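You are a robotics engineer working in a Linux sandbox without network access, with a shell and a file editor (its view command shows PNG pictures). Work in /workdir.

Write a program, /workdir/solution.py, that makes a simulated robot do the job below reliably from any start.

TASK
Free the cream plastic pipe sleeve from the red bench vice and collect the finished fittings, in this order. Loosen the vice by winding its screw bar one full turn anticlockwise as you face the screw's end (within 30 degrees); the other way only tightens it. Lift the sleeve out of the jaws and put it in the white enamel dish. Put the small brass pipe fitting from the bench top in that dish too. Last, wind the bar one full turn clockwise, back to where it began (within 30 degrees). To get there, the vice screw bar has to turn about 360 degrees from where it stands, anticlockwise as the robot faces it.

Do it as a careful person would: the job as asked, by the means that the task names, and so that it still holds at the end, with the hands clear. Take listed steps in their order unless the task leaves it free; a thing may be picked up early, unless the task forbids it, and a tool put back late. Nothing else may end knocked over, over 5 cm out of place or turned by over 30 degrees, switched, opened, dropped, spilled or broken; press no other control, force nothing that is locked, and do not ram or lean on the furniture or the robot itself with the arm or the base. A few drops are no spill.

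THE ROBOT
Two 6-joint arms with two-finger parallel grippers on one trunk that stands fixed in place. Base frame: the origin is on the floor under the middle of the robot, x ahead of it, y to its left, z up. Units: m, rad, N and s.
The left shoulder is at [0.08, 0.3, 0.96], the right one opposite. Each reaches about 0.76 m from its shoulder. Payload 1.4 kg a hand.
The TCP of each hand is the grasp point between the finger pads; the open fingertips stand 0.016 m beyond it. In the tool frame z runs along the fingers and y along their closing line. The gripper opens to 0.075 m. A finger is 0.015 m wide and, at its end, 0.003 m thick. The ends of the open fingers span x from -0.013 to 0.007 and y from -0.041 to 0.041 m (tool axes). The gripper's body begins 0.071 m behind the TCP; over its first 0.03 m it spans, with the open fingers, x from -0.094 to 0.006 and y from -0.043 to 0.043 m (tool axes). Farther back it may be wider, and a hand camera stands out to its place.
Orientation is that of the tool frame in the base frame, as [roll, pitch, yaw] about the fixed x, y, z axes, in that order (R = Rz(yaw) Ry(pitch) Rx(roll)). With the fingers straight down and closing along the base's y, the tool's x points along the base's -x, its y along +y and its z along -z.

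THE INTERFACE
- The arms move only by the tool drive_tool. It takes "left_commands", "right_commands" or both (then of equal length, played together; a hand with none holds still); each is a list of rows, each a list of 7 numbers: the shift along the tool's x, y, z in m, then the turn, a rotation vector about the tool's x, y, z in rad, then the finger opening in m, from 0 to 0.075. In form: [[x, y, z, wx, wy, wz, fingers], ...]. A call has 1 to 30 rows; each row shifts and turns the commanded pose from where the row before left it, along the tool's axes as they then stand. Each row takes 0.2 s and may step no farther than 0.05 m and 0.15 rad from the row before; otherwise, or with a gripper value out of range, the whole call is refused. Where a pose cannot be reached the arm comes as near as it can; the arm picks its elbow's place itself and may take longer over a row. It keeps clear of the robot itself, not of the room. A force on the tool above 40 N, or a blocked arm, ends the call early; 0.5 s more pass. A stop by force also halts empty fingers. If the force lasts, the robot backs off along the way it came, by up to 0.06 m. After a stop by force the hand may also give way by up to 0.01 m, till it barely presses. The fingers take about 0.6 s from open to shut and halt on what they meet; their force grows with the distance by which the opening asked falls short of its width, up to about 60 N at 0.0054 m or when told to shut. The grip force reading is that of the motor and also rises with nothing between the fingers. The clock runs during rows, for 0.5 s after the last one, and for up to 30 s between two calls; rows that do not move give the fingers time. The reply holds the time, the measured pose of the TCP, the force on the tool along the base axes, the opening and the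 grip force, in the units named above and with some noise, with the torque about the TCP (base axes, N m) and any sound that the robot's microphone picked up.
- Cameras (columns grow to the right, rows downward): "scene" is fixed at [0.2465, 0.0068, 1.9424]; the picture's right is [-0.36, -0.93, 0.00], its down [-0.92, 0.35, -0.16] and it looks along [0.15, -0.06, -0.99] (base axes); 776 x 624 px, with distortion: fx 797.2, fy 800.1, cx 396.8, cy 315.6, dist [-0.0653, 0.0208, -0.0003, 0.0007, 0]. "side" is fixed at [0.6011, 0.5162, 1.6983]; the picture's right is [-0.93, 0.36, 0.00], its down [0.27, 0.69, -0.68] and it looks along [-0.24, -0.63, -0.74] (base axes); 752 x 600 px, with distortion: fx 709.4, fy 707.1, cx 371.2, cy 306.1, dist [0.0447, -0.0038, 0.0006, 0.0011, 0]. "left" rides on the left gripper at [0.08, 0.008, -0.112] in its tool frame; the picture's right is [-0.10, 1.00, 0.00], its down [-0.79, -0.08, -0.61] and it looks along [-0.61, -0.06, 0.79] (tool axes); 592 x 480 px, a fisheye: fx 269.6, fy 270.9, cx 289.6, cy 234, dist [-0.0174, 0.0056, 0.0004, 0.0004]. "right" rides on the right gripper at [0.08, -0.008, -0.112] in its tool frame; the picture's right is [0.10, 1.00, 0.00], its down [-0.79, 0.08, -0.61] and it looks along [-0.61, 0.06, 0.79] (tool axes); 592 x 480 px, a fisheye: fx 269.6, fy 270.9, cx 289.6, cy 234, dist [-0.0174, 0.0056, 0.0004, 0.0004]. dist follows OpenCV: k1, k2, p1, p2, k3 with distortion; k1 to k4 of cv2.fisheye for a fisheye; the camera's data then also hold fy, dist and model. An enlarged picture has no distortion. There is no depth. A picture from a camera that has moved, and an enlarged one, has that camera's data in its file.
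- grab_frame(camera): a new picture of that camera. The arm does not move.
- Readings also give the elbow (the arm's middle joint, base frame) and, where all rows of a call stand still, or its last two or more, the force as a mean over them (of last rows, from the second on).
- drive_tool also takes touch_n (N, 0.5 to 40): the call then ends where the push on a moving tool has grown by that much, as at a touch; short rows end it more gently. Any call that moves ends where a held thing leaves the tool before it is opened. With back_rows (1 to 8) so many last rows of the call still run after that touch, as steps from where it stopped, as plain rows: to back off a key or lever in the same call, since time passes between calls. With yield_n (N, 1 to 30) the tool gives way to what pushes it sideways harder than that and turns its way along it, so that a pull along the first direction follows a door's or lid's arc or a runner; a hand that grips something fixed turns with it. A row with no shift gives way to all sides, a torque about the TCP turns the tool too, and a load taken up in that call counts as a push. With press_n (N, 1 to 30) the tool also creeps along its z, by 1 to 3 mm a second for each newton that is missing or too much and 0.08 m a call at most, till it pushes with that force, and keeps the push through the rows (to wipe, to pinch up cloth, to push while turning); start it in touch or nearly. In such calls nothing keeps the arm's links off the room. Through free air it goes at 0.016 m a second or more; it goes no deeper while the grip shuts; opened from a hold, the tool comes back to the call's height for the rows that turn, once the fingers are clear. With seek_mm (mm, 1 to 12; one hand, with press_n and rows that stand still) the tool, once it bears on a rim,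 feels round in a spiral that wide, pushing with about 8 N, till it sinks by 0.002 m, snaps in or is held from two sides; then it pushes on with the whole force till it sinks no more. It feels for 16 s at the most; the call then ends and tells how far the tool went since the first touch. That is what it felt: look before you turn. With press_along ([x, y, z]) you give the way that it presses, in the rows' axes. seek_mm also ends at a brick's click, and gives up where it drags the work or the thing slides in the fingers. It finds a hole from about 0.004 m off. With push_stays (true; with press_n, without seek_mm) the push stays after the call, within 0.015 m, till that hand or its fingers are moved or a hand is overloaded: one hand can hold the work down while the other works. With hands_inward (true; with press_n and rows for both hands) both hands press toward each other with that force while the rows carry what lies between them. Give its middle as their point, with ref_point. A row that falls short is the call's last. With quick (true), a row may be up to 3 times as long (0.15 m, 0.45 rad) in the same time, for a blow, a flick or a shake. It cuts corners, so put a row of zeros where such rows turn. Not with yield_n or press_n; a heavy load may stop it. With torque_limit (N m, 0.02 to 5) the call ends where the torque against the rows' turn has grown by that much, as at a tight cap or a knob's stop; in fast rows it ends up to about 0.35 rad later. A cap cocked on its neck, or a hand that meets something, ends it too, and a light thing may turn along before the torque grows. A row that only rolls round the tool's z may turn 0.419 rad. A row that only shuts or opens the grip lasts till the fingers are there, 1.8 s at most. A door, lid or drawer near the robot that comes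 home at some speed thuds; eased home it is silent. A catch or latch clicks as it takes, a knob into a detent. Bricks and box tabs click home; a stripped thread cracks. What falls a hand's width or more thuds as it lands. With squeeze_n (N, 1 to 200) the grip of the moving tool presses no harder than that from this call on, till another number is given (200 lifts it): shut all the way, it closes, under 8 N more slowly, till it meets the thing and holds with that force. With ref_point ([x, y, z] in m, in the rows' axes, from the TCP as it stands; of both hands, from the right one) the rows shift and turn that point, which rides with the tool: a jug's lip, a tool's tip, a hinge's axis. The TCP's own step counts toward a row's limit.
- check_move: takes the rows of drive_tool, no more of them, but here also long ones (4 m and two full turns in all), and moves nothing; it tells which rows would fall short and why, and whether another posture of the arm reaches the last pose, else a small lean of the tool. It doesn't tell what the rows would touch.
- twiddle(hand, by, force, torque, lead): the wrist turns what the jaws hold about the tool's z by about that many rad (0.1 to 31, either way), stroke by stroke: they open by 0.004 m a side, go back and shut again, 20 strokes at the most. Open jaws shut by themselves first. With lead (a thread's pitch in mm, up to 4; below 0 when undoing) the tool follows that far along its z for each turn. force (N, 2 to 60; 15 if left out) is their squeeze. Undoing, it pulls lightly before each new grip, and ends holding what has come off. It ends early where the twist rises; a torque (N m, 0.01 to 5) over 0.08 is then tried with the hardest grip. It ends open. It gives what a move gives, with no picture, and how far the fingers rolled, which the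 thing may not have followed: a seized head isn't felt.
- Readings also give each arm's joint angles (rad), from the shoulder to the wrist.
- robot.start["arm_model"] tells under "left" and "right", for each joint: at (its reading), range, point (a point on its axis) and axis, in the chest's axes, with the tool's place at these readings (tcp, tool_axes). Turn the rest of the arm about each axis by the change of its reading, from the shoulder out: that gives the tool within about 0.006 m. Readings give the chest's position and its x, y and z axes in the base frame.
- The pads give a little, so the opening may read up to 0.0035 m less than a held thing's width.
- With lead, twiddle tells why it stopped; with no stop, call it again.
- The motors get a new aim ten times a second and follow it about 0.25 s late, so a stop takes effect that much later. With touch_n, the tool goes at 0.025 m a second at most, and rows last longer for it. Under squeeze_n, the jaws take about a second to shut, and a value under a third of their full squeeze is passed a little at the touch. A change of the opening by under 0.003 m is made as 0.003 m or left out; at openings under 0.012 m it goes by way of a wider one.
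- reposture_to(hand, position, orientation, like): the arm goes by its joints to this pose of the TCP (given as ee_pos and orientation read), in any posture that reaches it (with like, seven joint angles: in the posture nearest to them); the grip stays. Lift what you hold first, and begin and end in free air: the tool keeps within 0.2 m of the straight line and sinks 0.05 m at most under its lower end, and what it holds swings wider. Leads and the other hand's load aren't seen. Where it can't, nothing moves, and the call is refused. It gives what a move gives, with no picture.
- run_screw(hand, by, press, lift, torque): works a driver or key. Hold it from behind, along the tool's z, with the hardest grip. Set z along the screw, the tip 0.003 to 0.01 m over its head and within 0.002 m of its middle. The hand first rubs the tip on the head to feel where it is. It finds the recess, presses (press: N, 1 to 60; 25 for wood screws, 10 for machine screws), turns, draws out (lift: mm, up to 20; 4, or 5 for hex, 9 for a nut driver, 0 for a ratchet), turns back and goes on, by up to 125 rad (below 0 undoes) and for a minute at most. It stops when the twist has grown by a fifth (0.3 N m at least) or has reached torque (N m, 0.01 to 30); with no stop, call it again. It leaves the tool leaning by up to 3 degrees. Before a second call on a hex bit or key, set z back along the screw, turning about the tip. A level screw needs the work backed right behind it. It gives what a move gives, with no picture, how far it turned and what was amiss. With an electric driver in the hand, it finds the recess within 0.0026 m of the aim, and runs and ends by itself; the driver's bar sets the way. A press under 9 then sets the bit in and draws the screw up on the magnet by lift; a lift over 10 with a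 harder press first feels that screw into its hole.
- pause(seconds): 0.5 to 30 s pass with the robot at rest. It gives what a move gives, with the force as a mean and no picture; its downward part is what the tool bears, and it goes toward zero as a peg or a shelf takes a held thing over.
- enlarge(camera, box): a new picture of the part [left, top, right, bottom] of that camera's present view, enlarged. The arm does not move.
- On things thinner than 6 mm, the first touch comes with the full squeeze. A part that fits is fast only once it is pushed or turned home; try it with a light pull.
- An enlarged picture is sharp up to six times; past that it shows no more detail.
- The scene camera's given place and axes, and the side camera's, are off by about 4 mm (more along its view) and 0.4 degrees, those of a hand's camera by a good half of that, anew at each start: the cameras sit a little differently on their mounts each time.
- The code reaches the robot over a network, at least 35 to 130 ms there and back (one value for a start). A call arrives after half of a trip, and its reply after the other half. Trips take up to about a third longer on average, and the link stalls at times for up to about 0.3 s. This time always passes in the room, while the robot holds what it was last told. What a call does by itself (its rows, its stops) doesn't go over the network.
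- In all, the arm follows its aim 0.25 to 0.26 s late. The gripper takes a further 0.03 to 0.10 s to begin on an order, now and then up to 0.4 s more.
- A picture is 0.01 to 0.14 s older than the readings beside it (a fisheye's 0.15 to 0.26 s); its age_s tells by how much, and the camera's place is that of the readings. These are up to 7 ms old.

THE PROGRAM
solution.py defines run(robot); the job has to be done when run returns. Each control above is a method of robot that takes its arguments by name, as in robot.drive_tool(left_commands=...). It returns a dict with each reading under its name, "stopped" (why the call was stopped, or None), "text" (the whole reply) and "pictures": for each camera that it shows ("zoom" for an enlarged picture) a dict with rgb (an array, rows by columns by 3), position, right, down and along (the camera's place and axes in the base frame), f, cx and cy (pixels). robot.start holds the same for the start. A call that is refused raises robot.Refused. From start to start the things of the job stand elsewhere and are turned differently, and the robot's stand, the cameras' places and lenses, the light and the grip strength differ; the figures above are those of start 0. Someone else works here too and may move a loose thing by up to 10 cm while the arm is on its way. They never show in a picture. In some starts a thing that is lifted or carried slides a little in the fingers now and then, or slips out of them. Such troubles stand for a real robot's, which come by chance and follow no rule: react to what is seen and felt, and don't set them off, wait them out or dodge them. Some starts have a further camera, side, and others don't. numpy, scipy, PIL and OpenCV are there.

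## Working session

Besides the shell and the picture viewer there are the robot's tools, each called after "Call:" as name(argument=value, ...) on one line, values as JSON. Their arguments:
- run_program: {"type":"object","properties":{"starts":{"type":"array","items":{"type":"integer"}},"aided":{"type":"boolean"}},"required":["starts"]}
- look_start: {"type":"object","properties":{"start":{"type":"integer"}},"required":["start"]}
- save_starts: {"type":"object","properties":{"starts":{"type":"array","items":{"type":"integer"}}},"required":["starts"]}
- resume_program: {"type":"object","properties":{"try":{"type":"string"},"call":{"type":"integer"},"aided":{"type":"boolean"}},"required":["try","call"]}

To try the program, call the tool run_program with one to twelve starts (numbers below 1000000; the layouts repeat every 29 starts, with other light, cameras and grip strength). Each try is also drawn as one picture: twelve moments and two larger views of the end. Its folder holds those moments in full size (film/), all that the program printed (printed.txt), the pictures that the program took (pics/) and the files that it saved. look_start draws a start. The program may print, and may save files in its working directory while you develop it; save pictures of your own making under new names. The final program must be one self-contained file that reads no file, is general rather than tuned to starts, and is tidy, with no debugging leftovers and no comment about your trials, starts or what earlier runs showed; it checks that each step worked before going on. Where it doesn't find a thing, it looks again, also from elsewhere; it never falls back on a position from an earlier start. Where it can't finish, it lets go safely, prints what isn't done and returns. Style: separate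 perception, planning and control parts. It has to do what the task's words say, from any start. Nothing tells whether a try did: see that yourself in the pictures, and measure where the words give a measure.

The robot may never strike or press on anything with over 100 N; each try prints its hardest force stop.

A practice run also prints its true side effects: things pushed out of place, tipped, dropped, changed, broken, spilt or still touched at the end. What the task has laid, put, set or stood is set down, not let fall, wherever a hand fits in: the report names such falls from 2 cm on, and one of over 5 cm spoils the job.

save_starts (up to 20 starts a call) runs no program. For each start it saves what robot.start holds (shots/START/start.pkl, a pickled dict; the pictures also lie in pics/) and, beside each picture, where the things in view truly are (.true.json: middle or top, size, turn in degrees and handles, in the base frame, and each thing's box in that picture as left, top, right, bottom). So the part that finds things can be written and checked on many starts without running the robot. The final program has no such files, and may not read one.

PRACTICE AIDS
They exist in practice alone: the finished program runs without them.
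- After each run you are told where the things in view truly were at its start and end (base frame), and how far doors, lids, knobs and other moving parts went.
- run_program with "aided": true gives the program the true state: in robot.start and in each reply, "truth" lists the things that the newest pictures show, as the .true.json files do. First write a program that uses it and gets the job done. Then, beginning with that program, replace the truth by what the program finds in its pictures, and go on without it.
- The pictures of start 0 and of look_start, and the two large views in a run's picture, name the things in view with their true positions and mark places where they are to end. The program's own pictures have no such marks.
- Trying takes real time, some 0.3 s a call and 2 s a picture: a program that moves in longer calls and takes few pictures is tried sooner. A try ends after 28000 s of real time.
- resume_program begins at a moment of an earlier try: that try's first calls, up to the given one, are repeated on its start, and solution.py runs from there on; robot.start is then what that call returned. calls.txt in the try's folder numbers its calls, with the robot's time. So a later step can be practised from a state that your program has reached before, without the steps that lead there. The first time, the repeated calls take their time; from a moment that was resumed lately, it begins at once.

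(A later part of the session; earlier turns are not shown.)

View /tmp/m3022.png

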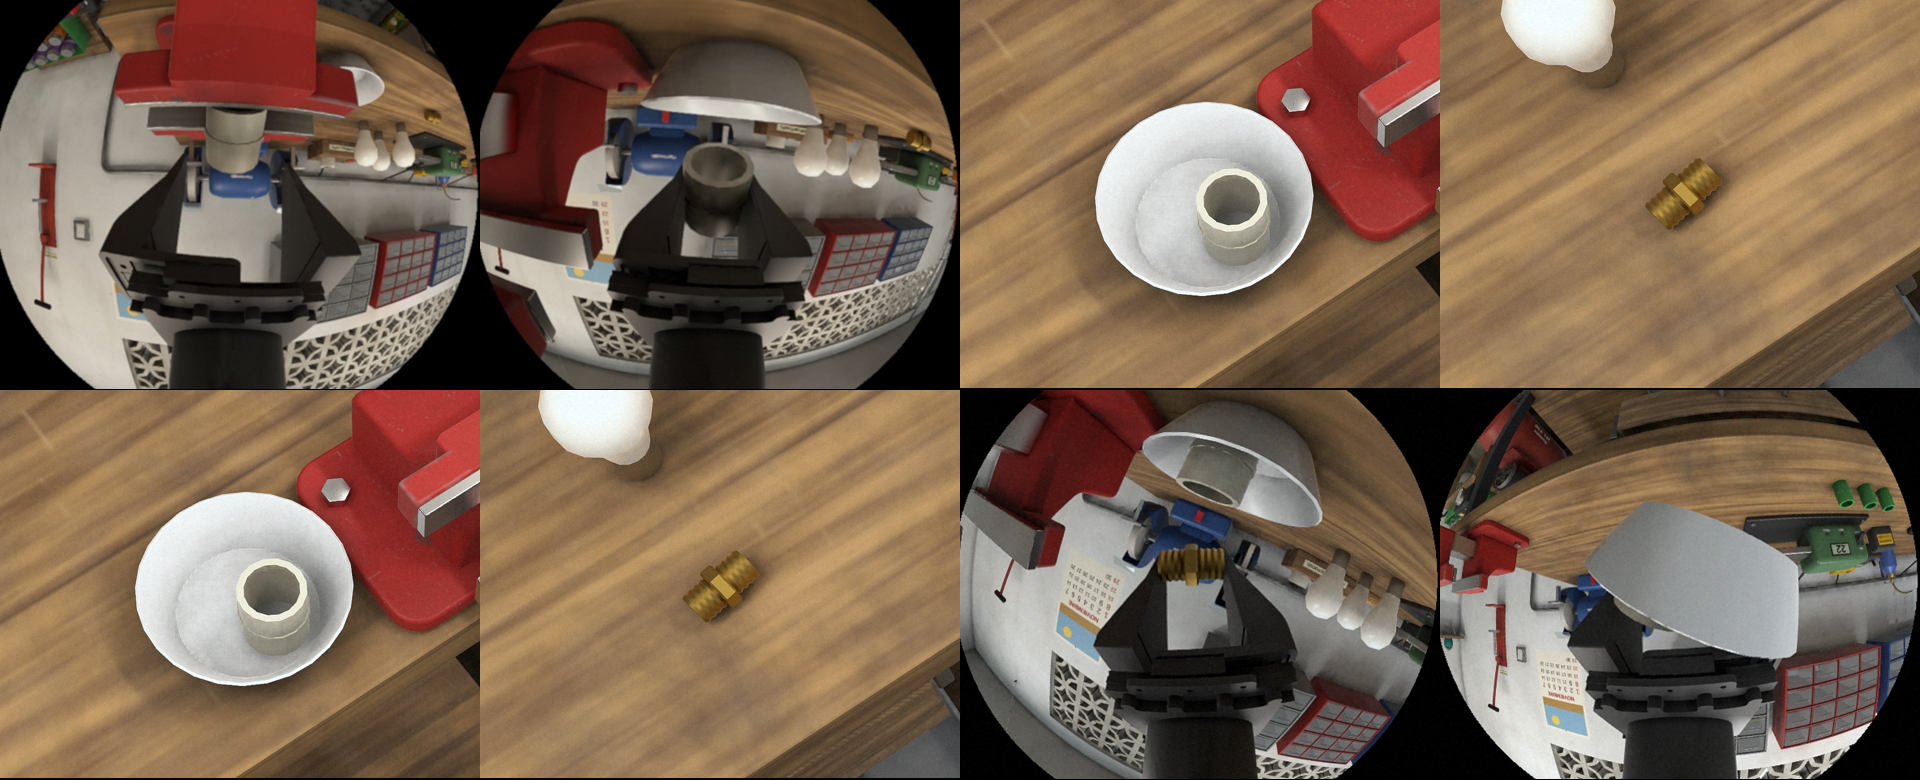

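```bash
cd /workdir && cat src/d_plan.py
```

```text
# ======================================================================================
# Planning
# ======================================================================================

HOPELESS = 80       # a plan that costs more than this is not tried
STAND_OFF = 0.06    # length of the straight way to and from a grasp or a set-down
LENS = np.array([0.08, 0, -0.112])      # of the hand's camera, in the tool frame


def shortfall(value, wanted):
    """0 where the value is as wanted or more, 1 where it is zero, and more below that."""
    return np.maximum(1 - value / wanted, 0) ** 2


def strain(room):
    return 20 * shortfall(room, 0.08) + shortfall(room, 0.4)


def minimise(cost, low, high, crowd=200):
    """Random search that breeds from its best: the best parameters and their cost."""
    random = np.random.default_rng(0)
    low, high = np.array(low, float), np.array(high, float)
    pool = np.vstack([(low + high) / 2, random.uniform(low, high, (5 * crowd, len(low)))])
    costs = cost(pool)
    for spread in np.geomspace(0.2, 0.01, 14):
        best = np.argsort(costs)[:crowd // 8]
        steps = random.normal(size=(crowd, len(low))) * random.random((crowd, len(low))) ** 2
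        fresh = np.clip(pool[random.choice(best, crowd)] + 2 * spread * (high - low) * steps,
                        low, high)
        pool, costs = np.vstack([pool[best], fresh]), np.append(costs[best], cost(fresh))
    return pool[costs.argmin()], costs.min()


def attitude(heading, tilt, roll=0.0):
    """Tool axes with the fingers raised by tilt from straight down, toward this heading."""
    return turn(Z, heading) @ turn(Y, np.pi - tilt) @ turn(Z, roll)


def tool_balls(opening, load=None):
    """The gripper, padded the more the farther from the TCP, and a load in the tool frame."""
    balls = gripper_balls(opening)
    balls[:, 3] += 0.06 * length(balls[:, [0, 2]])
    return balls if load is None else np.vstack([balls, balls_of(load.skin(), 0)])


class Obstacles:
    """Everything that one arm has to keep clear of, save the kind of fitting that it is after."""
    SHELF_FRONT, SHELF_TOP, MAST_RADIUS = 0.19, 0.885, 0.07     # the robot's own trunk

    def __init__(self, bench, other_arm, after=None):
        self.bench = bench
        self.other_arm = other_arm[other_arm[:, 3] > 0.012]
        self.vice = self.solid(bench.vice.castings() + bench.vice.steelwork())
        self.loose, self.dished = [], []
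        for fitting in bench.fittings.values():
            if fitting.kind is not after:
                group = self.dished if bench.in_dish(fitting) else self.loose
                group.append(self.solid(fitting.parts()))
        self.clutter = cKDTree(np.reshape(bench.clutter, (-1, 3))[:, :2])

    @staticmethod
    def solid(parts):
        """A function that gives the distance of points from these convex parts."""
        planes = [np.unique(ConvexHull(part).equations.round(5), axis=0) for part in parts]
        low, high = np.vstack(parts).min(axis=0), np.vstack(parts).max(axis=0)

        def gaps(points):
            gap = length(points - np.clip(points, low, high))
            near = gap < 0.08
            close = points[near].T
            gap[near] = np.min([(p[:, :3] @ close + p[:, 3:]).max(axis=0) for p in planes], axis=0)
            return gap

        return gaps

    def crowding(self, balls):
        """For each row of balls, a cost that is about 10 where they touch something."""
        bench, points = self.bench, balls[..., :3]
        beyond, height = bench.vice.beyond_bench(points), points[..., 2] - bench.vice.bench_level

        def least(gaps):
            return (gaps - balls[..., 3]).min(axis=-1)

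        cost = 10 * shortfall(least(np.maximum(beyond, height)), 0.003)
        shelf = np.maximum(points[..., 0] - self.SHELF_FRONT, points[..., 2] - self.SHELF_TOP)
        handles = np.maximum(beyond - 0.025, height + 0.1)
        solids = [shelf, handles, length(points[..., :2]) - self.MAST_RADIUS, self.vice(points),
                  cKDTree(self.other_arm[:, :3]).query(points, distance_upper_bound=0.15)[0] - 0.07]
        solids += [gaps(points) for gaps in self.loose]
        if bench.dish is not None:
            solids.append(bench.dish.gaps(points))
        for gap in map(least, solids):
            cost += 8 * shortfall(gap, 0.004) + 2 * shortfall(gap, 0.015)
        for gaps in self.dished:
            cost += 2 * shortfall(least(gaps(points)), 0.008)
        for globe in bench.bulbs:
            gap = least(length(np.maximum(points - globe, [-np.inf, -np.inf, 0])))
            gap -= Bench.BULB_RADIUS
            cost += 20 * shortfall(gap, 0.012) + 4 * shortfall(gap, 0.04)
        across = self.clutter.query(points[..., :2], distance_upper_bound=0.08)[0]
        gap = least(np.maximum(across, height - Bench.CLUTTER_HEIGHT))
        return cost + 5 * shortfall(np.maximum(gap, -0.01), 0.025)


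@dataclass
class Crank:
    """The hand holds one end of the bar, pointing a fixed way, and takes it over the top."""
    vice: Vice
    pointing: np.ndarray

    RADIUS, DEPTH, BACK, OPENING, SQUEEZE = 0.057, -0.002, 0.038, 0.042, 14
    DIP = 14 * DEG      # how far below level a stroke may begin and end
    LAG = 5 * DEG       # by which the soft arm trails its aim

    def poses(self, angles, back=0.0):
        spokes = self.vice.spoke(angles)
        x = flattened(-spokes, self.pointing)
        z = np.broadcast_to(self.pointing, x.shape)
        return Pose(self.vice.slide.position + self.RADIUS * spokes + (self.DEPTH - back) * z,
                    np.stack([x, np.cross(z, x), z], axis=-1))

    def handy_end(self, goal):
        """The angle of that end of the bar which has the way over the top before it."""
        earliest = -np.sign(goal - self.vice.wound) * self.DIP
        return (self.vice.bar_angle - earliest) % np.pi + earliest

    def stroke(self, begin, goal):
        """The hand's way for up to half a turn toward the goal; it follows the screw in or out."""
        sweep = np.clip(goal - self.vice.wound, -np.pi, np.pi)
        end = np.clip(begin + sweep + np.sign(sweep) * self.LAG, -self.DIP, np.pi + self.DIP)
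        angles = np.linspace(begin, end, 200)
        travel = -Vice.PITCH * (angles - begin) / (2 * np.pi)
        return self.poses(angles).moved(np.outer(travel, self.vice.frame.axes[:, 0]))

    def angle_of(self, point):
        _, left, up = self.vice.frame.inward(point)
        return np.pi / 2 + np.arctan2(left, up)


def plan_crank(arm, obstacles, vice):
    """Point the fingers as nearly along the screw as the arm's joints allow."""
    angles = np.linspace(-Crank.DIP / 2, np.pi + Crank.DIP / 2, 13)
    plans = []
    for down in np.arange(0, 46, 3) * DEG:
        for aside in np.arange(-36, 37, 6) * DEG:
            crank = Crank(vice, vice.frame.axes @ turn(Z, aside) @ turn(Y, down) @ X)
            room = min(arm.solve(crank.poses(angles, back))[1].min() for back in (0, Crank.BACK))
            plans.append((strain(room) + (np.hypot(down, 1.5 * aside) / (20 * DEG)) ** 2, crank))
    cost, crank = min(plans, key=lambda plan: plan[0])
    joints, _ = arm.solve(crank.poses(angles, Crank.BACK))
    return cost + obstacles.crowding(arm.balls(joints, tool_balls(Crank.OPENING))).max(), crank


@dataclass
class Visit:
    """A pose of the hand, and the direction in which it leaves that pose."""
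    pose: Pose
    away: np.ndarray

    def back(self, distance):
        return self.pose.moved(distance * self.away)

    def cost(self, arm, obstacles, balls):
        costs = []
        for share in (0, 0.2, 0.5, 1):
            joints, room = arm.solve(self.back(share * STAND_OFF))
            padded = arm.balls(joints, balls) + [0, 0, 0, 0.012 * share]
            costs.append(strain(room) + obstacles.crowding(padded))
        flatness = (1 + self.pose.axes[..., 2, 2]) ** 2
        lens = self.pose.position + self.pose.axes @ LENS
        grazing = np.minimum(shortfall(lens[..., 2] - obstacles.bench.vice.bench_level, 0.05), 3)
        return np.max(costs, axis=0) + 0.2 * np.mean(costs, axis=0) + 4 * flatness + 4 * grazing


@dataclass
class Grasp:
    visit: Visit
    width: float
    opening: float
    load: Fitting       # in the tool frame


def plan_grasp(arm, obstacles, fitting, by_ends):
    """Take the fitting across its body, or by its ends."""
    kind = fitting.kind
    width = kind.span if by_ends else 2 * kind.radius
    opening = width + 0.026
    bearing = np.arctan2(*(fitting.centre - arm.base)[1::-1])

    def visits(choices):
        heading, tilt, roll, slant, depth, off_middle = choices.T
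        axes = attitude(bearing + heading, tilt, roll)
        x, y, z = np.moveaxis(axes, -1, 0)
        held = fitting.centre + np.outer(off_middle, fitting.axis)
        return Visit(Pose(held + 0.001 * x - depth[:, None] * z, axes),
                     flattened(Z - slant[:, None] * z, y))

    def cost(choices):
        visit = visits(choices)
        closing = visit.pose.axes[..., 1]
        along = np.clip(np.abs(closing @ fitting.axis), 0, 1)
        skew = np.arccos(along) if by_ends else np.arcsin(along)
        return (visit.cost(arm, obstacles, tool_balls(opening)) + 1.5 * by_ends
                + (skew / (8 * DEG)) ** 2 + (closing[:, 2] / 0.25) ** 2
                + ((choices[:, 4] + 0.002) / 0.008) ** 2 + (choices[:, 5] / 0.006) ** 2)

    aside = 0 if by_ends else 0.35 * kind.span
    choice, best = minimise(cost, [-1.6, 0, -2.4, 0.2, -0.006, -aside],
                            [1.6, 1.5, 2.4, 1.5, 0.009, aside])
    visit = visits(choice[None])
    pose = visit.pose[0]
    axis = Y if by_ends else flattened(fitting.axis @ pose.axes, Y)
    load = Fitting(kind, pose.inward(fitting.centre), axis)
    return best, Grasp(Visit(pose, visit.away[0]), width, opening, load)


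def plan_drag(arm, obstacles, fitting):
    """Lay the shut fingers over the fitting, with their tips as far beyond it as may be."""
    bearing = np.arctan2(*(fitting.centre - arm.base)[1::-1])
    top = fitting.centre + fitting.kind.radius * Z

    def visits(choices):
        heading, tilt, roll, beyond = choices.T
        axes = attitude(bearing + heading, tilt, roll)
        ahead = flattened(axes[..., 2], Z)
        return Visit(Pose(top + 0.006 * Z + beyond[:, None] * ahead, axes), unit(Z - ahead))

    def cost(choices):
        return (visits(choices).cost(arm, obstacles, tool_balls(0.0))
                + 10 * shortfall(choices[:, 3], 0.02))

    choice, best = minimise(cost, [-0.8, 1.05, -2.2, -0.005], [0.8, 1.2, 2.2, 0.02])
    visit = visits(choice[None])
    return best, Visit(visit.pose[0], visit.away[0])


def plan_set_down(arm, obstacles, grasp, floor, reach, dislike):
    """Set the load down within reach of this point of a floor; dislike rates the places."""
    load = grasp.load
    balls = tool_balls(grasp.width + 0.012, load)
    bearing = np.arctan2(*(floor - arm.base)[1::-1])

    def visits(choices):
        heading, tilt, roll, slant = choices[:, :4].T
        axes = attitude(bearing + heading, tilt, roll)
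        height = ((load.centre - load.skin()) @ axes[:, 2].T).max(axis=0)
        centres = floor + choices[:, 4:] + np.outer(height, Z)
        away = unit(Z - slant[:, None] * axes[..., 2])
        return Visit(Pose(centres - axes @ load.centre, axes), away), centres

    def cost(choices):
        visit, centres = visits(choices)
        fall = centres[:, 2] - floor[2] - load.kind.radius
        return visit.cost(arm, obstacles, balls) + dislike(centres) + (fall / 0.008) ** 2

    choice, best = minimise(cost, [-1.2, 0, -2.2, 0, -reach, -reach, 0.003],
                            [1.2, 1.5, 2.2, 1, reach, reach, 0.018])
    visit, centres = visits(choice[None])
    pose = visit.pose[0]
    return best, Visit(pose, visit.away[0]), Fitting(load.kind, centres[0], pose.axes @ load.axis)


def plan_into_dish(arm, obstacles, grasp, next_arm):
    """A fitting goes beyond the middle as seen from the arm, if any, that brings the next."""
    floor = obstacles.bench.dish.foot + Dish.FLOOR_HEIGHT * Z
    favourite, leeway = floor, 0.025
    if next_arm is not None:
        favourite, leeway = floor + 0.02 * flattened(floor - next_arm.base, Z), 0.008
    return plan_set_down(arm, obstacles, grasp, floor, 0.03,
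                         lambda centres: (length((centres - favourite)[:, :2]) / leeway) ** 2)


def plan_onto_bench(arm, obstacles, grasp, next_arm):
    """Set the load down on a free part of the bench top, from where the next arm can take it."""
    bench = obstacles.bench
    shunned = [bench.dish.foot, bench.middle_of(bench.vice), *bench.bulbs]

    def dislike(centres):
        return ((length((centres - next_arm.base)[:, :2]) / 0.5) ** 6
                + 20 * shortfall(-bench.vice.beyond_bench(centres), 0.08)
                + sum(30 * shortfall(length((centres - place)[:, :2]), 0.2) for place in shunned))

    return plan_set_down(arm, obstacles, grasp, bench.vice.frame.outward([0.2, 0.3, Vice.FOOT]),
                         0.25, dislike)


def plan_route(arm, obstacles, start, goal, opening, load=None):
    """A curve in the joints that keeps clear of things; a load stays low and over the bench."""
    ends = np.array([arm.solve(pose)[0] for pose in (start, goal)])
    balls, vice = tool_balls(opening, load), obstacles.bench.vice

    def curves(bulges, count):
        t = (1 - np.cos(np.linspace(0, np.pi, count)))[:, None] / 2
        early, late = (np.pad(half, [(0, 0), (0, 2)])[:, None] for half in np.hsplit(bulges, 2))
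        return (1 - t) * ends[0] + t * ends[1] + 4 * t * (1 - t) * ((1 - t) * early + t * late)

    def cost(bulges):
        joints = curves(bulges, 20)
        shape, rows = joints.shape[:2], joints.reshape(-1, 6)
        tool = arm.chain(rows)[0].position
        from_ends = np.minimum(length(tool - start.position), length(tool - goal.position))
        padded = arm.balls(rows, balls)
        padded[..., 3] += np.minimum(0.4 * from_ends, 0.02)[:, None]
        trouble = obstacles.crowding(padded) + 20 * shortfall(arm.room(rows), 0.05)
        if load is not None:
            trouble += (10 * np.maximum(tool[:, 2] - vice.bench_level, 0)
                        + 40 * np.maximum(vice.beyond_bench(tool) + 0.05, 0))
        return (trouble.reshape(shape).mean(axis=1)
                + 0.3 * length(np.diff(joints, axis=1)).sum(axis=1)
                + 2 * length(np.diff(tool.reshape(*shape, 3), axis=1)).sum(axis=1))

    bounds = np.tile([0.6, 0.9, 0.9, 0.9], 2)
    bulge, _ = minimise(cost, -bounds, bounds, crowd=32)
    return arm.chain(np.clip(curves(bulge[None], 2000)[0], arm.low, arm.high))[0]


def drawn_in(arm, heading):
    """A pose high by the shoulder."""
    return Pose(arm.base + turn(Z, heading) @ [0.2, 0, 0.18], attitude(heading, 1.0))


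def plan_rest(arm, vice, eye):
    """A pose in which the arm hides little of the bench from this eye."""
    headings = np.arange(-40, 41, 10) * DEG
    poses = drawn_in(arm, headings)
    points = arm.balls(arm.solve(poses)[0], gripper_balls(0.05))[..., :3]
    shadows = eye + (points - eye) * (vice.bench_level - eye[2]) / (points[..., 2:] - eye[2])
    cover = shortfall(vice.beyond_bench(shadows).min(axis=1), 0.04)
    return poses[np.argmin(cover + np.abs(headings))]


def plan_lookout(arm, obstacles, point):
    """A pose well clear of things, from which the hand's camera sees a point past the fingers."""
    bearing = np.arctan2(*(point - arm.base)[1::-1])

    def poses(choices):
        heading, tilt, out, up = choices.T
        return Pose(arm.base + np.outer(out, turn(Z, bearing) @ X) + np.outer(up, Z),
                    attitude(bearing + heading, tilt))

    def cost(choices):
        pose = poses(choices)
        joints, room = arm.solve(pose)
        sight = point - pose.position - pose.axes @ LENS
        askance = length(unit(sight) - pose.axes @ unit(Z - 0.35 * X))
        padded = arm.balls(joints, tool_balls(0.075)) + [0, 0, 0, 0.06]
        return (strain(room) + obstacles.crowding(padded) + (askance / 0.3) ** 2
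                + ((length(sight) - 0.28) / 0.15) ** 2)

    choice, _ = minimise(cost, [-0.5, 0, 0.15, 0.15], [0.5, 1.5, 0.5, 0.35], crowd=64)
    return poses(choice[None])[0]
```

```bash
cd /workdir && cat src/e_control.py src/a_shapes.py
```

```text
# ======================================================================================
# Control
# ======================================================================================

class Slip(Setback):
    """The fingers have closed further on what they held."""


class Hand:
    """Drives one arm to poses on the map."""
    BRISK, STEADY, GENTLE = 0.03, 0.02, 0.008   # longest shift in a row
    LONGEST_TURN, WIDEST = 0.11, 0.075
    SAG = 0.012                                 # by which a rising hand stays under its aim

    def __init__(self, robot, side):
        self.robot, self.side, self.arm = robot, side, Arm(robot.start, side)
        self.reading, self.width = self.readings(robot.start)
        self.command, self.opening = self.reading, min(self.width, self.WIDEST)
        self.load = None            # the fitting in the fingers, in the tool frame
        self.least_width = 0.0      # fingers closer than this have lost what they held

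    def readings(self, reply):
        axes = Rotation.from_euler("xyz", reply[f"{self.side}_orientation"]).as_matrix()
        return Pose(np.array(reply[f"{self.side}_ee_pos"]), axes), reply[f"{self.side}_width"]

    @property
    def pose(self):
        return self.arm.on_map(self.reading)

    @property
    def aim(self):
        return self.arm.on_map(self.command)

    def balls(self, pose=None):
        balls = gripper_balls(self.width)
        if self.load is not None:
            balls = np.vstack([balls, [*self.load.centre, 0.6 * self.load.kind.span]])
        return self.arm.balls(self.arm.solve((pose or self.pose)[None])[0], balls)[0]

    def rows_to(self, command):
        """The step from the last commanded pose to this one, in parts if it is too long."""
        motion, begin = self.command.motion_to(command), self.command
        parts = int(max(length(motion[:3]) / 0.045, length(motion[3:]) / 0.145)) + 1
        for part in range(1, parts + 1):
            command = begin.after(motion * part / parts)
            step = self.command.motion_to(command).reshape(2, 3) @ self.command.axes
            self.command = command
            yield [*step.ravel().tolist(), float(self.opening)]

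    def send(self, commands, **options):
        pending = (row for command in commands for row in self.rows_to(command))
        while rows := list(islice(pending, 30)):
            try:
                reply = self.robot.drive_tool(**{f"{self.side}_commands": rows}, **options)
            except self.robot.Refused as refusal:
                self.command = self.reading
                raise Setback(str(refusal)) from refusal
            self.reading, self.width = self.readings(reply)
            self.command = self.command_after(reply)
            self.check_grip()
            if reply["stopped"]:
                raise (Slip if "left the tool" in reply["stopped"] else Setback)(reply["stopped"])

    def command_after(self, reply):
        """The robot takes back the part of a command that was stopped or fell short."""
        if reply["stopped"]:
            return self.reading
        short = re.findall(r"short by ([\d.]+) m and ([\d.]+) rad", reply["text"]) or [(0, 0)]
        miss = self.command.motion_to(self.reading).reshape(2, 3)
        taken_back = unit(miss) * np.minimum(length(miss), np.array(short[-1], float))[:, None]
        return self.command.after(taken_back.ravel())

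    def paced(self, path, pace):
        """One pose for each row, out of a dense row of poses, easing in and out."""
        turns = rotation_vector(path.axes[1:] @ np.swapaxes(path.axes[:-1], 1, 2))
        run = np.cumsum(np.maximum(length(np.diff(path.position, axis=0)) / pace,
                                   length(turns) / self.LONGEST_TURN))
        strides = np.array([0.3, 0.6, *np.ones(max(int(run[-1]) - 1, 0)), 0.6, 0.35, 0.15])
        marks = np.searchsorted(run, np.cumsum(strides)[:-1] / strides.sum() * run[-1])
        return [path[mark] for mark in (*marks, -1)]

    def follow(self, path, pace):
        """Go along a dense row of poses, and on after a slip if the thing is still held."""
        path = self.arm.readings_for(path)
        for _ in range(6):
            try:
                return self.send(self.paced(path, pace))
            except Slip:
                apart = (length(path.position - self.reading.position)
                         + 0.1 * length(rotation_vector(path.axes @ self.reading.axes.T)))
                path = path[apart[:-1].argmin():]
        raise Setback("it keeps slipping")

    def move_by(self, motion, pace=GENTLE):
        self.follow(self.aim.after(np.outer(np.linspace(0, 1, 300), motion)), pace)

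    def shift_by(self, shift):
        self.move_by(np.append(shift, np.zeros(3)))

    def lift_off(self, shift):
        """Take up the soft joints' slack first, so that the hand does not scrape along."""
        self.shift_by((self.pose.position[2] - self.aim.position[2] + self.SAG) * Z)
        self.shift_by(shift)

    def reach(self, goal, tolerance=0.002):
        """Go straight to the goal, then make up for what the soft joints leave wanting."""
        self.move_by(self.pose.motion_to(goal))
        for _ in range(3):
            miss = self.pose.motion_to(goal)
            if length(miss[:3]) < tolerance:
                return
            self.move_by(miss * min(0.8, 0.005 / length(miss[:3])))
        if length(goal.position - self.pose.position) > 0.015:
            self.move_by(self.aim.motion_to(self.pose))
            raise Setback(f"the {self.side} hand is held up")

    def open_to(self, opening):
        self.opening, self.load, self.least_width = min(opening, self.WIDEST), None, 0.0
        self.send([self.command])

    def grip(self, force, least_width):
        self.opening, self.least_width = 0.0, least_width
        self.send([self.command], squeeze_n=force)

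    def check_grip(self):
        if self.width < self.least_width:
            self.load, self.least_width = None, 0.0
            raise Setback("it is not in the fingers")
"""Loosen a bench vice, collect a pipe sleeve and a brass fitting in a dish, and close the vice.

Shapes      what the things and the hands look like.
Perception  lays those shapes on pictures. The overhead camera gives a map of the bench; a
            hand's camera then tells where that hand really is on the map.
Planning    chooses winding strokes, grasps, set-downs and routes on the map.
Control     moves a hand by its readings.
Job         takes the steps in order and checks each of them.

Units are m, rad and N.
"""
import re
from contextlib import suppress
from dataclasses import dataclass, field, replace
from functools import cached_property
from itertools import islice

import cv2
import numpy as np
from scipy import ndimage
from scipy.spatial import ConvexHull, cKDTree
from scipy.spatial.transform import Rotation

X, Y, Z = np.eye(3)
DEG = np.pi / 180


class Setback(Exception):
    """A step has not worked."""


# ======================================================================================
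# Shapes
# ======================================================================================

def length(v):
    return np.sqrt(np.sum(np.square(v), axis=-1))


def unit(v):
    return v / np.maximum(length(v), 1e-12)[..., None]


def ramp(value, zero, one):
    return np.clip((value - zero) / (one - zero), 0, 1)


def rotation(vector):
    return Rotation.from_rotvec(vector).as_matrix()


def rotation_vector(matrix):
    return Rotation.from_matrix(matrix).as_rotvec()


def turn(axis, angle):
    return rotation(np.multiply.outer(angle, axis))


def ring(centre, axis, radius, count=20):
    """Points of a circle about a unit axis."""
    first = unit(np.cross(axis, X if abs(axis[2]) > 0.9 else Z))
    return centre + radius * turn(axis, np.arange(count) * 2 * np.pi / count) @ first


def rod(centre, axis, span, radius, count=20):
    """Corner points of a cylinder."""
    return np.vstack([ring(centre + side * span / 2 * axis, axis, radius, count)
                      for side in (-1, 1)])


def prism(profile, half_width):
    """Corner points of an (x, z) profile drawn out along y."""
    return np.array([[x, y, z] for x, z in profile for y in (-half_width, half_width)])


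def block(xs, zs, half_width):
    return prism([(x, z) for x in xs for z in zs], half_width)


def flattened(v, normal):
    """The direction of v within the plane that has this unit normal."""
    return unit(v - np.sum(v * normal, axis=-1, keepdims=True) * normal)


def balls_of(centres, radii):
    radii = np.broadcast_to(radii, centres.shape[:-1])
    return np.concatenate([centres, radii[..., None]], axis=-1)


@dataclass
class Pose:
    """One frame, or a row of frames along the first index."""
    position: np.ndarray
    axes: np.ndarray

    def __getitem__(self, index):
        return Pose(self.position[index], self.axes[index])

    def moved(self, shift):
        return Pose(self.position + shift, self.axes)

    def outward(self, points):
        """From this pose's frame to the map."""
        origin = self.position if self.position.ndim == 1 else self.position[:, None]
        return np.asarray(points) @ np.swapaxes(self.axes, -1, -2) + origin

    def inward(self, points):
        """From the map to this pose's frame."""
        return (points - self.position) @ self.axes

    def motion_to(self, other):
        """The shift and the rotation vector, in the map's axes, that lead to another pose."""
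        return np.append(other.position - self.position, rotation_vector(other.axes @ self.axes.T))

    def riding(self, rider, carrier):
        """Where a rider comes to be when its carrier is brought to this pose."""
        return Pose(self.outward(carrier.inward(rider.position)),
                    self.axes @ carrier.axes.T @ rider.axes)

    def after(self, motion):
        return Pose(self.position + motion[..., :3], rotation(motion[..., 3:]) @ self.axes)


@dataclass
class Vice:
    """The frame lies in the middle of the bar as first found: x along the screw, z up."""
    frame: Pose
    first_angle: float = 0.0    # of the bar as first found, anticlockwise from level
    wound: float = 0.0          # anticlockwise turn of the screw since then

    PITCH = 0.006
    BAR_SPAN, BAR_RADIUS = 0.164, 0.005
    FOOT = -0.046               # level of the bench top
    JAW_TOP, THROAT = (0.091, 0, 0.0775), (0.091, 0, 0.020)     # top and floor of the gap
    BENCH_X, BENCH_Y = (0.095, 0.62), (-0.15, 0.90)    # working part of the bench top
    SLIDING_CASTINGS = (
        prism([(0.016, -0.016), (0.016, 0.022), (0.026, 0.050), (0.0385, 0.0775),
               (0.0636, 0.0775), (0.0636, -0.016)], 0.0367),
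        block((0.0464, 0.065), (0.0512, 0.0775), 0.0702))
    FIXED_CASTINGS = (
        block((0.117, 0.1343), (0.0512, 0.0775), 0.0702),
        prism([(0.119, -0.035), (0.119, 0.0775), (0.1455, 0.0775), (0.157, 0.033),
               (0.157, -0.035)], 0.038),
        block((0.119, 0.2223), (-0.035, 0.021), 0.0398),
        np.array([[0.1648 + sx * (0.0458 + 0.019 * np.cos(a)),
                   sy * (0.0657 + 0.019 * np.sin(a)), z]
                  for sx in (-1, 1) for sy in (-1, 1) for z in (-0.046, -0.035)
                  for a in np.linspace(0, np.pi / 2, 4)]))
    SLIDING_STEEL = (block((0.065, 0.071), (0.054, 0.0775), 0.0702),
                     rod(0.002 * X, X, 0.028, 0.0135, 12))
    FIXED_STEEL = (block((0.111, 0.117), (0.054, 0.0775), 0.0702),
                   block((0.058, 0.119), (-0.012, 0.020), 0.022))

    @property
    def bench_level(self):
        return self.frame.position[2] + self.FOOT

    @property
    def slide(self):
        """Frame of the sliding jaw and the screw."""
        return self.frame.moved(-self.PITCH * self.wound / (2 * np.pi) * self.frame.axes[:, 0])

    @property
    def bar_angle(self):
        return self.first_angle + self.wound

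    def spoke(self, angle):
        """Direction from the hub, anticlockwise from the right as one faces the screw."""
        return turn(self.frame.axes[:, 0], -angle) @ -self.frame.axes[:, 1]

    def castings(self):
        return ([self.slide.outward(part) for part in self.SLIDING_CASTINGS]
                + [self.frame.outward(part) for part in self.FIXED_CASTINGS])

    def steelwork(self):
        return ([self.slide.outward(part) for part in self.SLIDING_STEEL]
                + [self.frame.outward(part) for part in self.FIXED_STEEL]
                + [rod(self.slide.position, self.spoke(self.bar_angle), self.BAR_SPAN,
                       self.BAR_RADIUS + 0.001, 8)])

    def beyond_bench(self, points):
        """Level distance of points outside the bench's near edges; negative over the bench."""
        local = self.frame.inward(points)
        return np.maximum(self.BENCH_X[0] - local[..., 0], self.BENCH_Y[0] - local[..., 1])


@dataclass
class Dish:
    foot: np.ndarray

    RIM_RADIUS, RIM_HEIGHT = 0.0615, 0.036
    FLOOR_RADIUS, FLOOR_HEIGHT = 0.0415, 0.005

    def parts(self):
        return [np.vstack([ring(self.foot + self.RIM_HEIGHT * Z, Z, self.RIM_RADIUS, 36),
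                           ring(self.foot, Z, self.FLOOR_RADIUS, 36)])]

    def off_centre(self, points):
        return length((points - self.foot)[..., :2])

    def gaps(self, points):
        """Distance of points from the floor and the wall."""
        out = self.off_centre(points) - self.FLOOR_RADIUS
        up = points[..., 2] - self.foot[2] - self.FLOOR_HEIGHT
        flare, rise = self.RIM_RADIUS - self.FLOOR_RADIUS, self.RIM_HEIGHT - self.FLOOR_HEIGHT
        share = np.clip((out * flare + up * rise) / (flare ** 2 + rise ** 2), 0, 1)
        wall = np.hypot(out - share * flare, up - share * rise) - 0.002
        return np.where(out < 0, np.minimum(wall, up), wall)

    def holds(self, fitting):
        return (self.off_centre(fitting.centre) < self.RIM_RADIUS - 0.006
                and fitting.centre[2] < self.foot[2] + self.RIM_HEIGHT + 0.02)


@dataclass(frozen=True)
class Kind:
    name: str
    span: float
    body_radius: float
    collar_span: float
    radius: float       # of the collar round its middle
    hollow: bool
    squeeze: float


SLEEVE = Kind("sleeve", 0.045, 0.0200, 0.003, 0.0208, True, 20)
NIPPLE = Kind("brass fitting", 0.040, 0.0101, 0.007, 0.0131, False, 30)


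@dataclass
class Fitting:
    kind: Kind
    centre: np.ndarray
    axis: np.ndarray

    def parts(self):
        kind = self.kind
        return [rod(self.centre, self.axis, kind.span, kind.body_radius),
                rod(self.centre, self.axis, kind.collar_span, kind.radius)]

    def skin(self):
        """Points on the rims of its ends and its collar."""
        kind = self.kind
        return np.vstack([rod(self.centre, self.axis, kind.span, kind.body_radius, 12),
                          ring(self.centre, self.axis, kind.radius, 12)])


@dataclass
class Bench:
    """The map: the base frame as the overhead camera sees it."""
    vice: Vice
    dish: Dish = None
    fittings: dict = field(default_factory=dict)    # by kind
    bulbs: list = field(default_factory=list)       # middles of the globes of standing bulbs
    clutter: list = field(default_factory=list)     # points of the top that something else covers

    BULB_RADIUS, BULB_MIDDLE, CLUTTER_HEIGHT = 0.030, 0.077, 0.05

    def loose_things(self):
        return [thing for thing in (self.dish, *self.fittings.values()) if thing is not None]

    def middle_of(self, thing):
        return np.vstack(thing.castings() if thing is self.vice else thing.parts()).mean(axis=0)

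    def in_dish(self, fitting):
        return self.dish is not None and self.dish.holds(fitting)


def gripper_balls(opening):
    """Balls (x, y, z, radius in the tool frame) that fill a gripper and its camera."""
    finger = [((0.004, -0.001), 0.013, 0.003), ((0.0035, -0.011), 0.003, 0.0035),
              ((0.002, -0.010, -0.021), -0.008, 0.005), ((0.0, -0.016, -0.031), -0.020, 0.0075),
              ((-0.003, -0.022, -0.042), -0.034, 0.010),
              ((-0.006, -0.030, -0.055, -0.080), -0.054, 0.013)]
    balls = [(x, side * (opening / 2 + radius - 0.001), z, radius)
             for xs, z, radius in finger for x in xs for side in (-1, 1)]
    balls += [(x, y, -0.072, 0.014) for x in (-0.007, -0.044, -0.081) for y in (-0.032, 0, 0.032)]
    balls += [(-0.044, 0, z, 0.032) for z in (-0.105, -0.135, -0.166)]
    balls += [(x, 0, -0.117, 0.008) for x in (0.005, 0.03, 0.055)]
    balls += [(0.085, y, -0.117, 0.015) for y in (-0.008, 0.008)]
    return np.array(balls)


class Arm:
    """An arm on the map: a base turn, three pitch joints, a side swing and a roll.

    The tool is not quite where the motors read it. A Kalman filter learns the errors behind
    that: an offset of each joint, a shift of the arm on the map and a shift in the tool frame.
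    """
    UPRIGHT = np.array([0, 0, 0, 0, np.pi / 2, 0])
    LEAST_BEND = 0.13       # of the elbow
    NO_ERRORS = np.zeros(12)
    USUAL_ERRORS = np.array([0.01, 0.01, 0.023, 0.05, 0.04, 0.035, *[0.007] * 3, *[0.0025] * 3])

    def __init__(self, start, side):
        model = start["arm_model"][side]
        chest = np.array(start["chest position"])
        used = length(np.array(model["axis"])) > 0.5
        self.axes = unit(np.array(model["axis"])[used])
        self.pivots = np.array(model["point"])[used] + chest
        self.first_joints = np.array(model["at"])[used]
        self.low, self.high = np.array(model["range"])[used].T
        self.first_tool = Pose(model["tcp"] + chest,
                               rotation(rotation_vector(np.transpose(model["tool_axes"]))))

        # In the first posture, the joints' offsets turn the tool but hardly shift it.
        spread = np.eye(12)
        spread[6:9, :6] = np.cross(self.first_tool.position - self.pivots, self.axes).T
        spread *= self.USUAL_ERRORS
        self.errors = self.NO_ERRORS
        self.doubt = self.first_doubt = spread @ spread.T

        tool, pivots, axes = self.chain(self.UPRIGHT[None])
        self.senses = np.sign(np.sum(axes[0] * [Z, Y, Y, Y, X, Z], axis=1))
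        self.base, self.shoulder, elbow, wrist, swing, roll = pivots[0]
        self.upper_arm, self.forearm = length(elbow - self.shoulder), length(wrist - elbow)
        self.crook = np.arctan2(*(wrist - elbow)[::2])
        self.wrist_link = swing[2] - wrist[2]
        self.tool_offset = tool.position[0] - [roll[0], roll[1], swing[2]]

    def chain(self, joints, errors=None):
        """For rows of joint readings: the tool, and a point and the axis of each joint."""
        offsets, shift, tool_shift = np.split(self.errors if errors is None else errors, [6, 9])
        turned, origin, pivots, axes = np.tile(np.eye(3), (len(joints), 1, 1)), shift, [], []
        changes = joints + offsets - self.first_joints
        for axis, pivot, change in zip(self.axes, self.pivots, changes.T):
            pivots.append(turned @ pivot + origin)
            axes.append(turned @ axis)
            turned = turned @ turn(axis, change)
            origin = pivots[-1] - turned @ pivot
        tcp = turned @ self.first_tool.outward(tool_shift) + origin
        return (Pose(tcp, turned @ self.first_tool.axes),
                np.stack(pivots, axis=1), np.stack(axes, axis=1))

    def solve(self, poses, errors=None):
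        """Joint readings for tool poses, and the room left to the joints' stops or full stretch.

        A pose that lies too far out is drawn back toward the shoulder.
        """
        offsets, shift, tool_shift = np.split(self.errors if errors is None else errors, [6, 9])
        wrist = poses.position - poses.axes @ (self.tool_offset + tool_shift) - shift - self.base
        heading = np.arctan2(wrist[..., 1], wrist[..., 0])
        axes = turn(Z, -heading) @ poses.axes
        pitch = np.pi / 2 - np.arctan2(axes[..., 2, 2], axes[..., 0, 2])
        swing = -np.arcsin(np.clip(axes[..., 1, 2], -1, 1))
        rolled = turn(X, -swing) @ turn(Y, -pitch) @ axes
        roll = np.arctan2(rolled[..., 1, 0], rolled[..., 0, 0])

        ahead, _, above = self.shoulder - self.base
        out = length(wrist[..., :2]) - ahead - self.wrist_link * np.sin(pitch)
        up = wrist[..., 2] - above - self.wrist_link * np.cos(pitch)
        span, upper, fore = np.hypot(out, up), self.upper_arm, self.forearm
        least_bend = max(self.LEAST_BEND + self.senses[2] * offsets[2], 0.01)
        longest = np.sqrt(upper ** 2 + fore ** 2 + 2 * upper * fore * np.cos(least_bend))
        cosine = (np.minimum(span, longest) ** 2 - upper ** 2 - fore ** 2) / (2 * upper * fore)
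        bend = np.arccos(np.clip(cosine, -1, 1))
        lean = np.arctan2(out, up) - np.arctan2(fore * np.sin(bend), upper + fore * np.cos(bend))
        elbow = bend - self.crook
        angles = np.stack([heading, lean, elbow, pitch - lean - elbow, swing, roll], axis=-1)
        joints = self.UPRIGHT + self.senses * angles - offsets
        return joints, np.minimum(self.room(joints), 10 * (longest - span))

    def room(self, joints):
        return np.minimum(joints - self.low, self.high - joints).min(axis=-1)

    def readings_for(self, poses):
        """What the motors read at a row of poses, or as near to each as the arm can come."""
        joints = np.clip(self.solve(poses)[0], self.low + 0.01, self.high - 0.01)
        return self.chain(joints, self.NO_ERRORS)[0]

    def on_map(self, reading, errors=None):
        joints, _ = self.solve(reading[None], self.NO_ERRORS)
        as_read, mapped = (self.chain(joints, each)[0][0] for each in (self.NO_ERRORS, errors))
        return reading.after(as_read.motion_to(mapped))

    def slopes(self, reading):
        """How the tool shifts and turns with each of the errors."""
        tool = self.on_map(reading)
        return np.column_stack([tool.motion_to(self.on_map(reading, self.errors + nudge))
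                                for nudge in 1e-5 * np.eye(12)]) / 1e-5

    def forget(self, share):
        self.doubt = (1 - share) * self.doubt + share * self.first_doubt

    def tool_doubt(self, reading):
        slopes = self.slopes(reading)
        return slopes @ self.doubt @ slopes.T

    def learn(self, reading, motion, doubt_left):
        """Take in that the tool lies off by this motion."""
        doubt_before = self.tool_doubt(reading)
        gain = self.doubt @ self.slopes(reading).T @ np.linalg.inv(doubt_before)
        self.errors = self.errors + gain @ motion
        self.doubt = self.doubt - gain @ (doubt_before - doubt_left) @ gain.T

    def balls(self, joints, tool_balls):
        """For rows of joint angles: balls that fill the links and what rides on the tool."""
        tool, pivots, axes = self.chain(joints)
        shoulder, elbow, wrist = (pivots[:, i] for i in (1, 2, 3))
        knuckle = elbow + self.crook * np.cross(axes[:, 2], wrist - elbow)
        motor = tool.position - tool.axes @ self.tool_offset - 0.06 * axes[:, 4]
        links = np.hstack([np.linspace(shoulder, elbow, 7, axis=1)[:, 2:],
                           np.linspace(knuckle, wrist, 7, axis=1), motor[:, None]])
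        return np.hstack([balls_of(links, 0.042),
                          balls_of(tool.outward(tool_balls[:, :3]), tool_balls[:, 3])])
```

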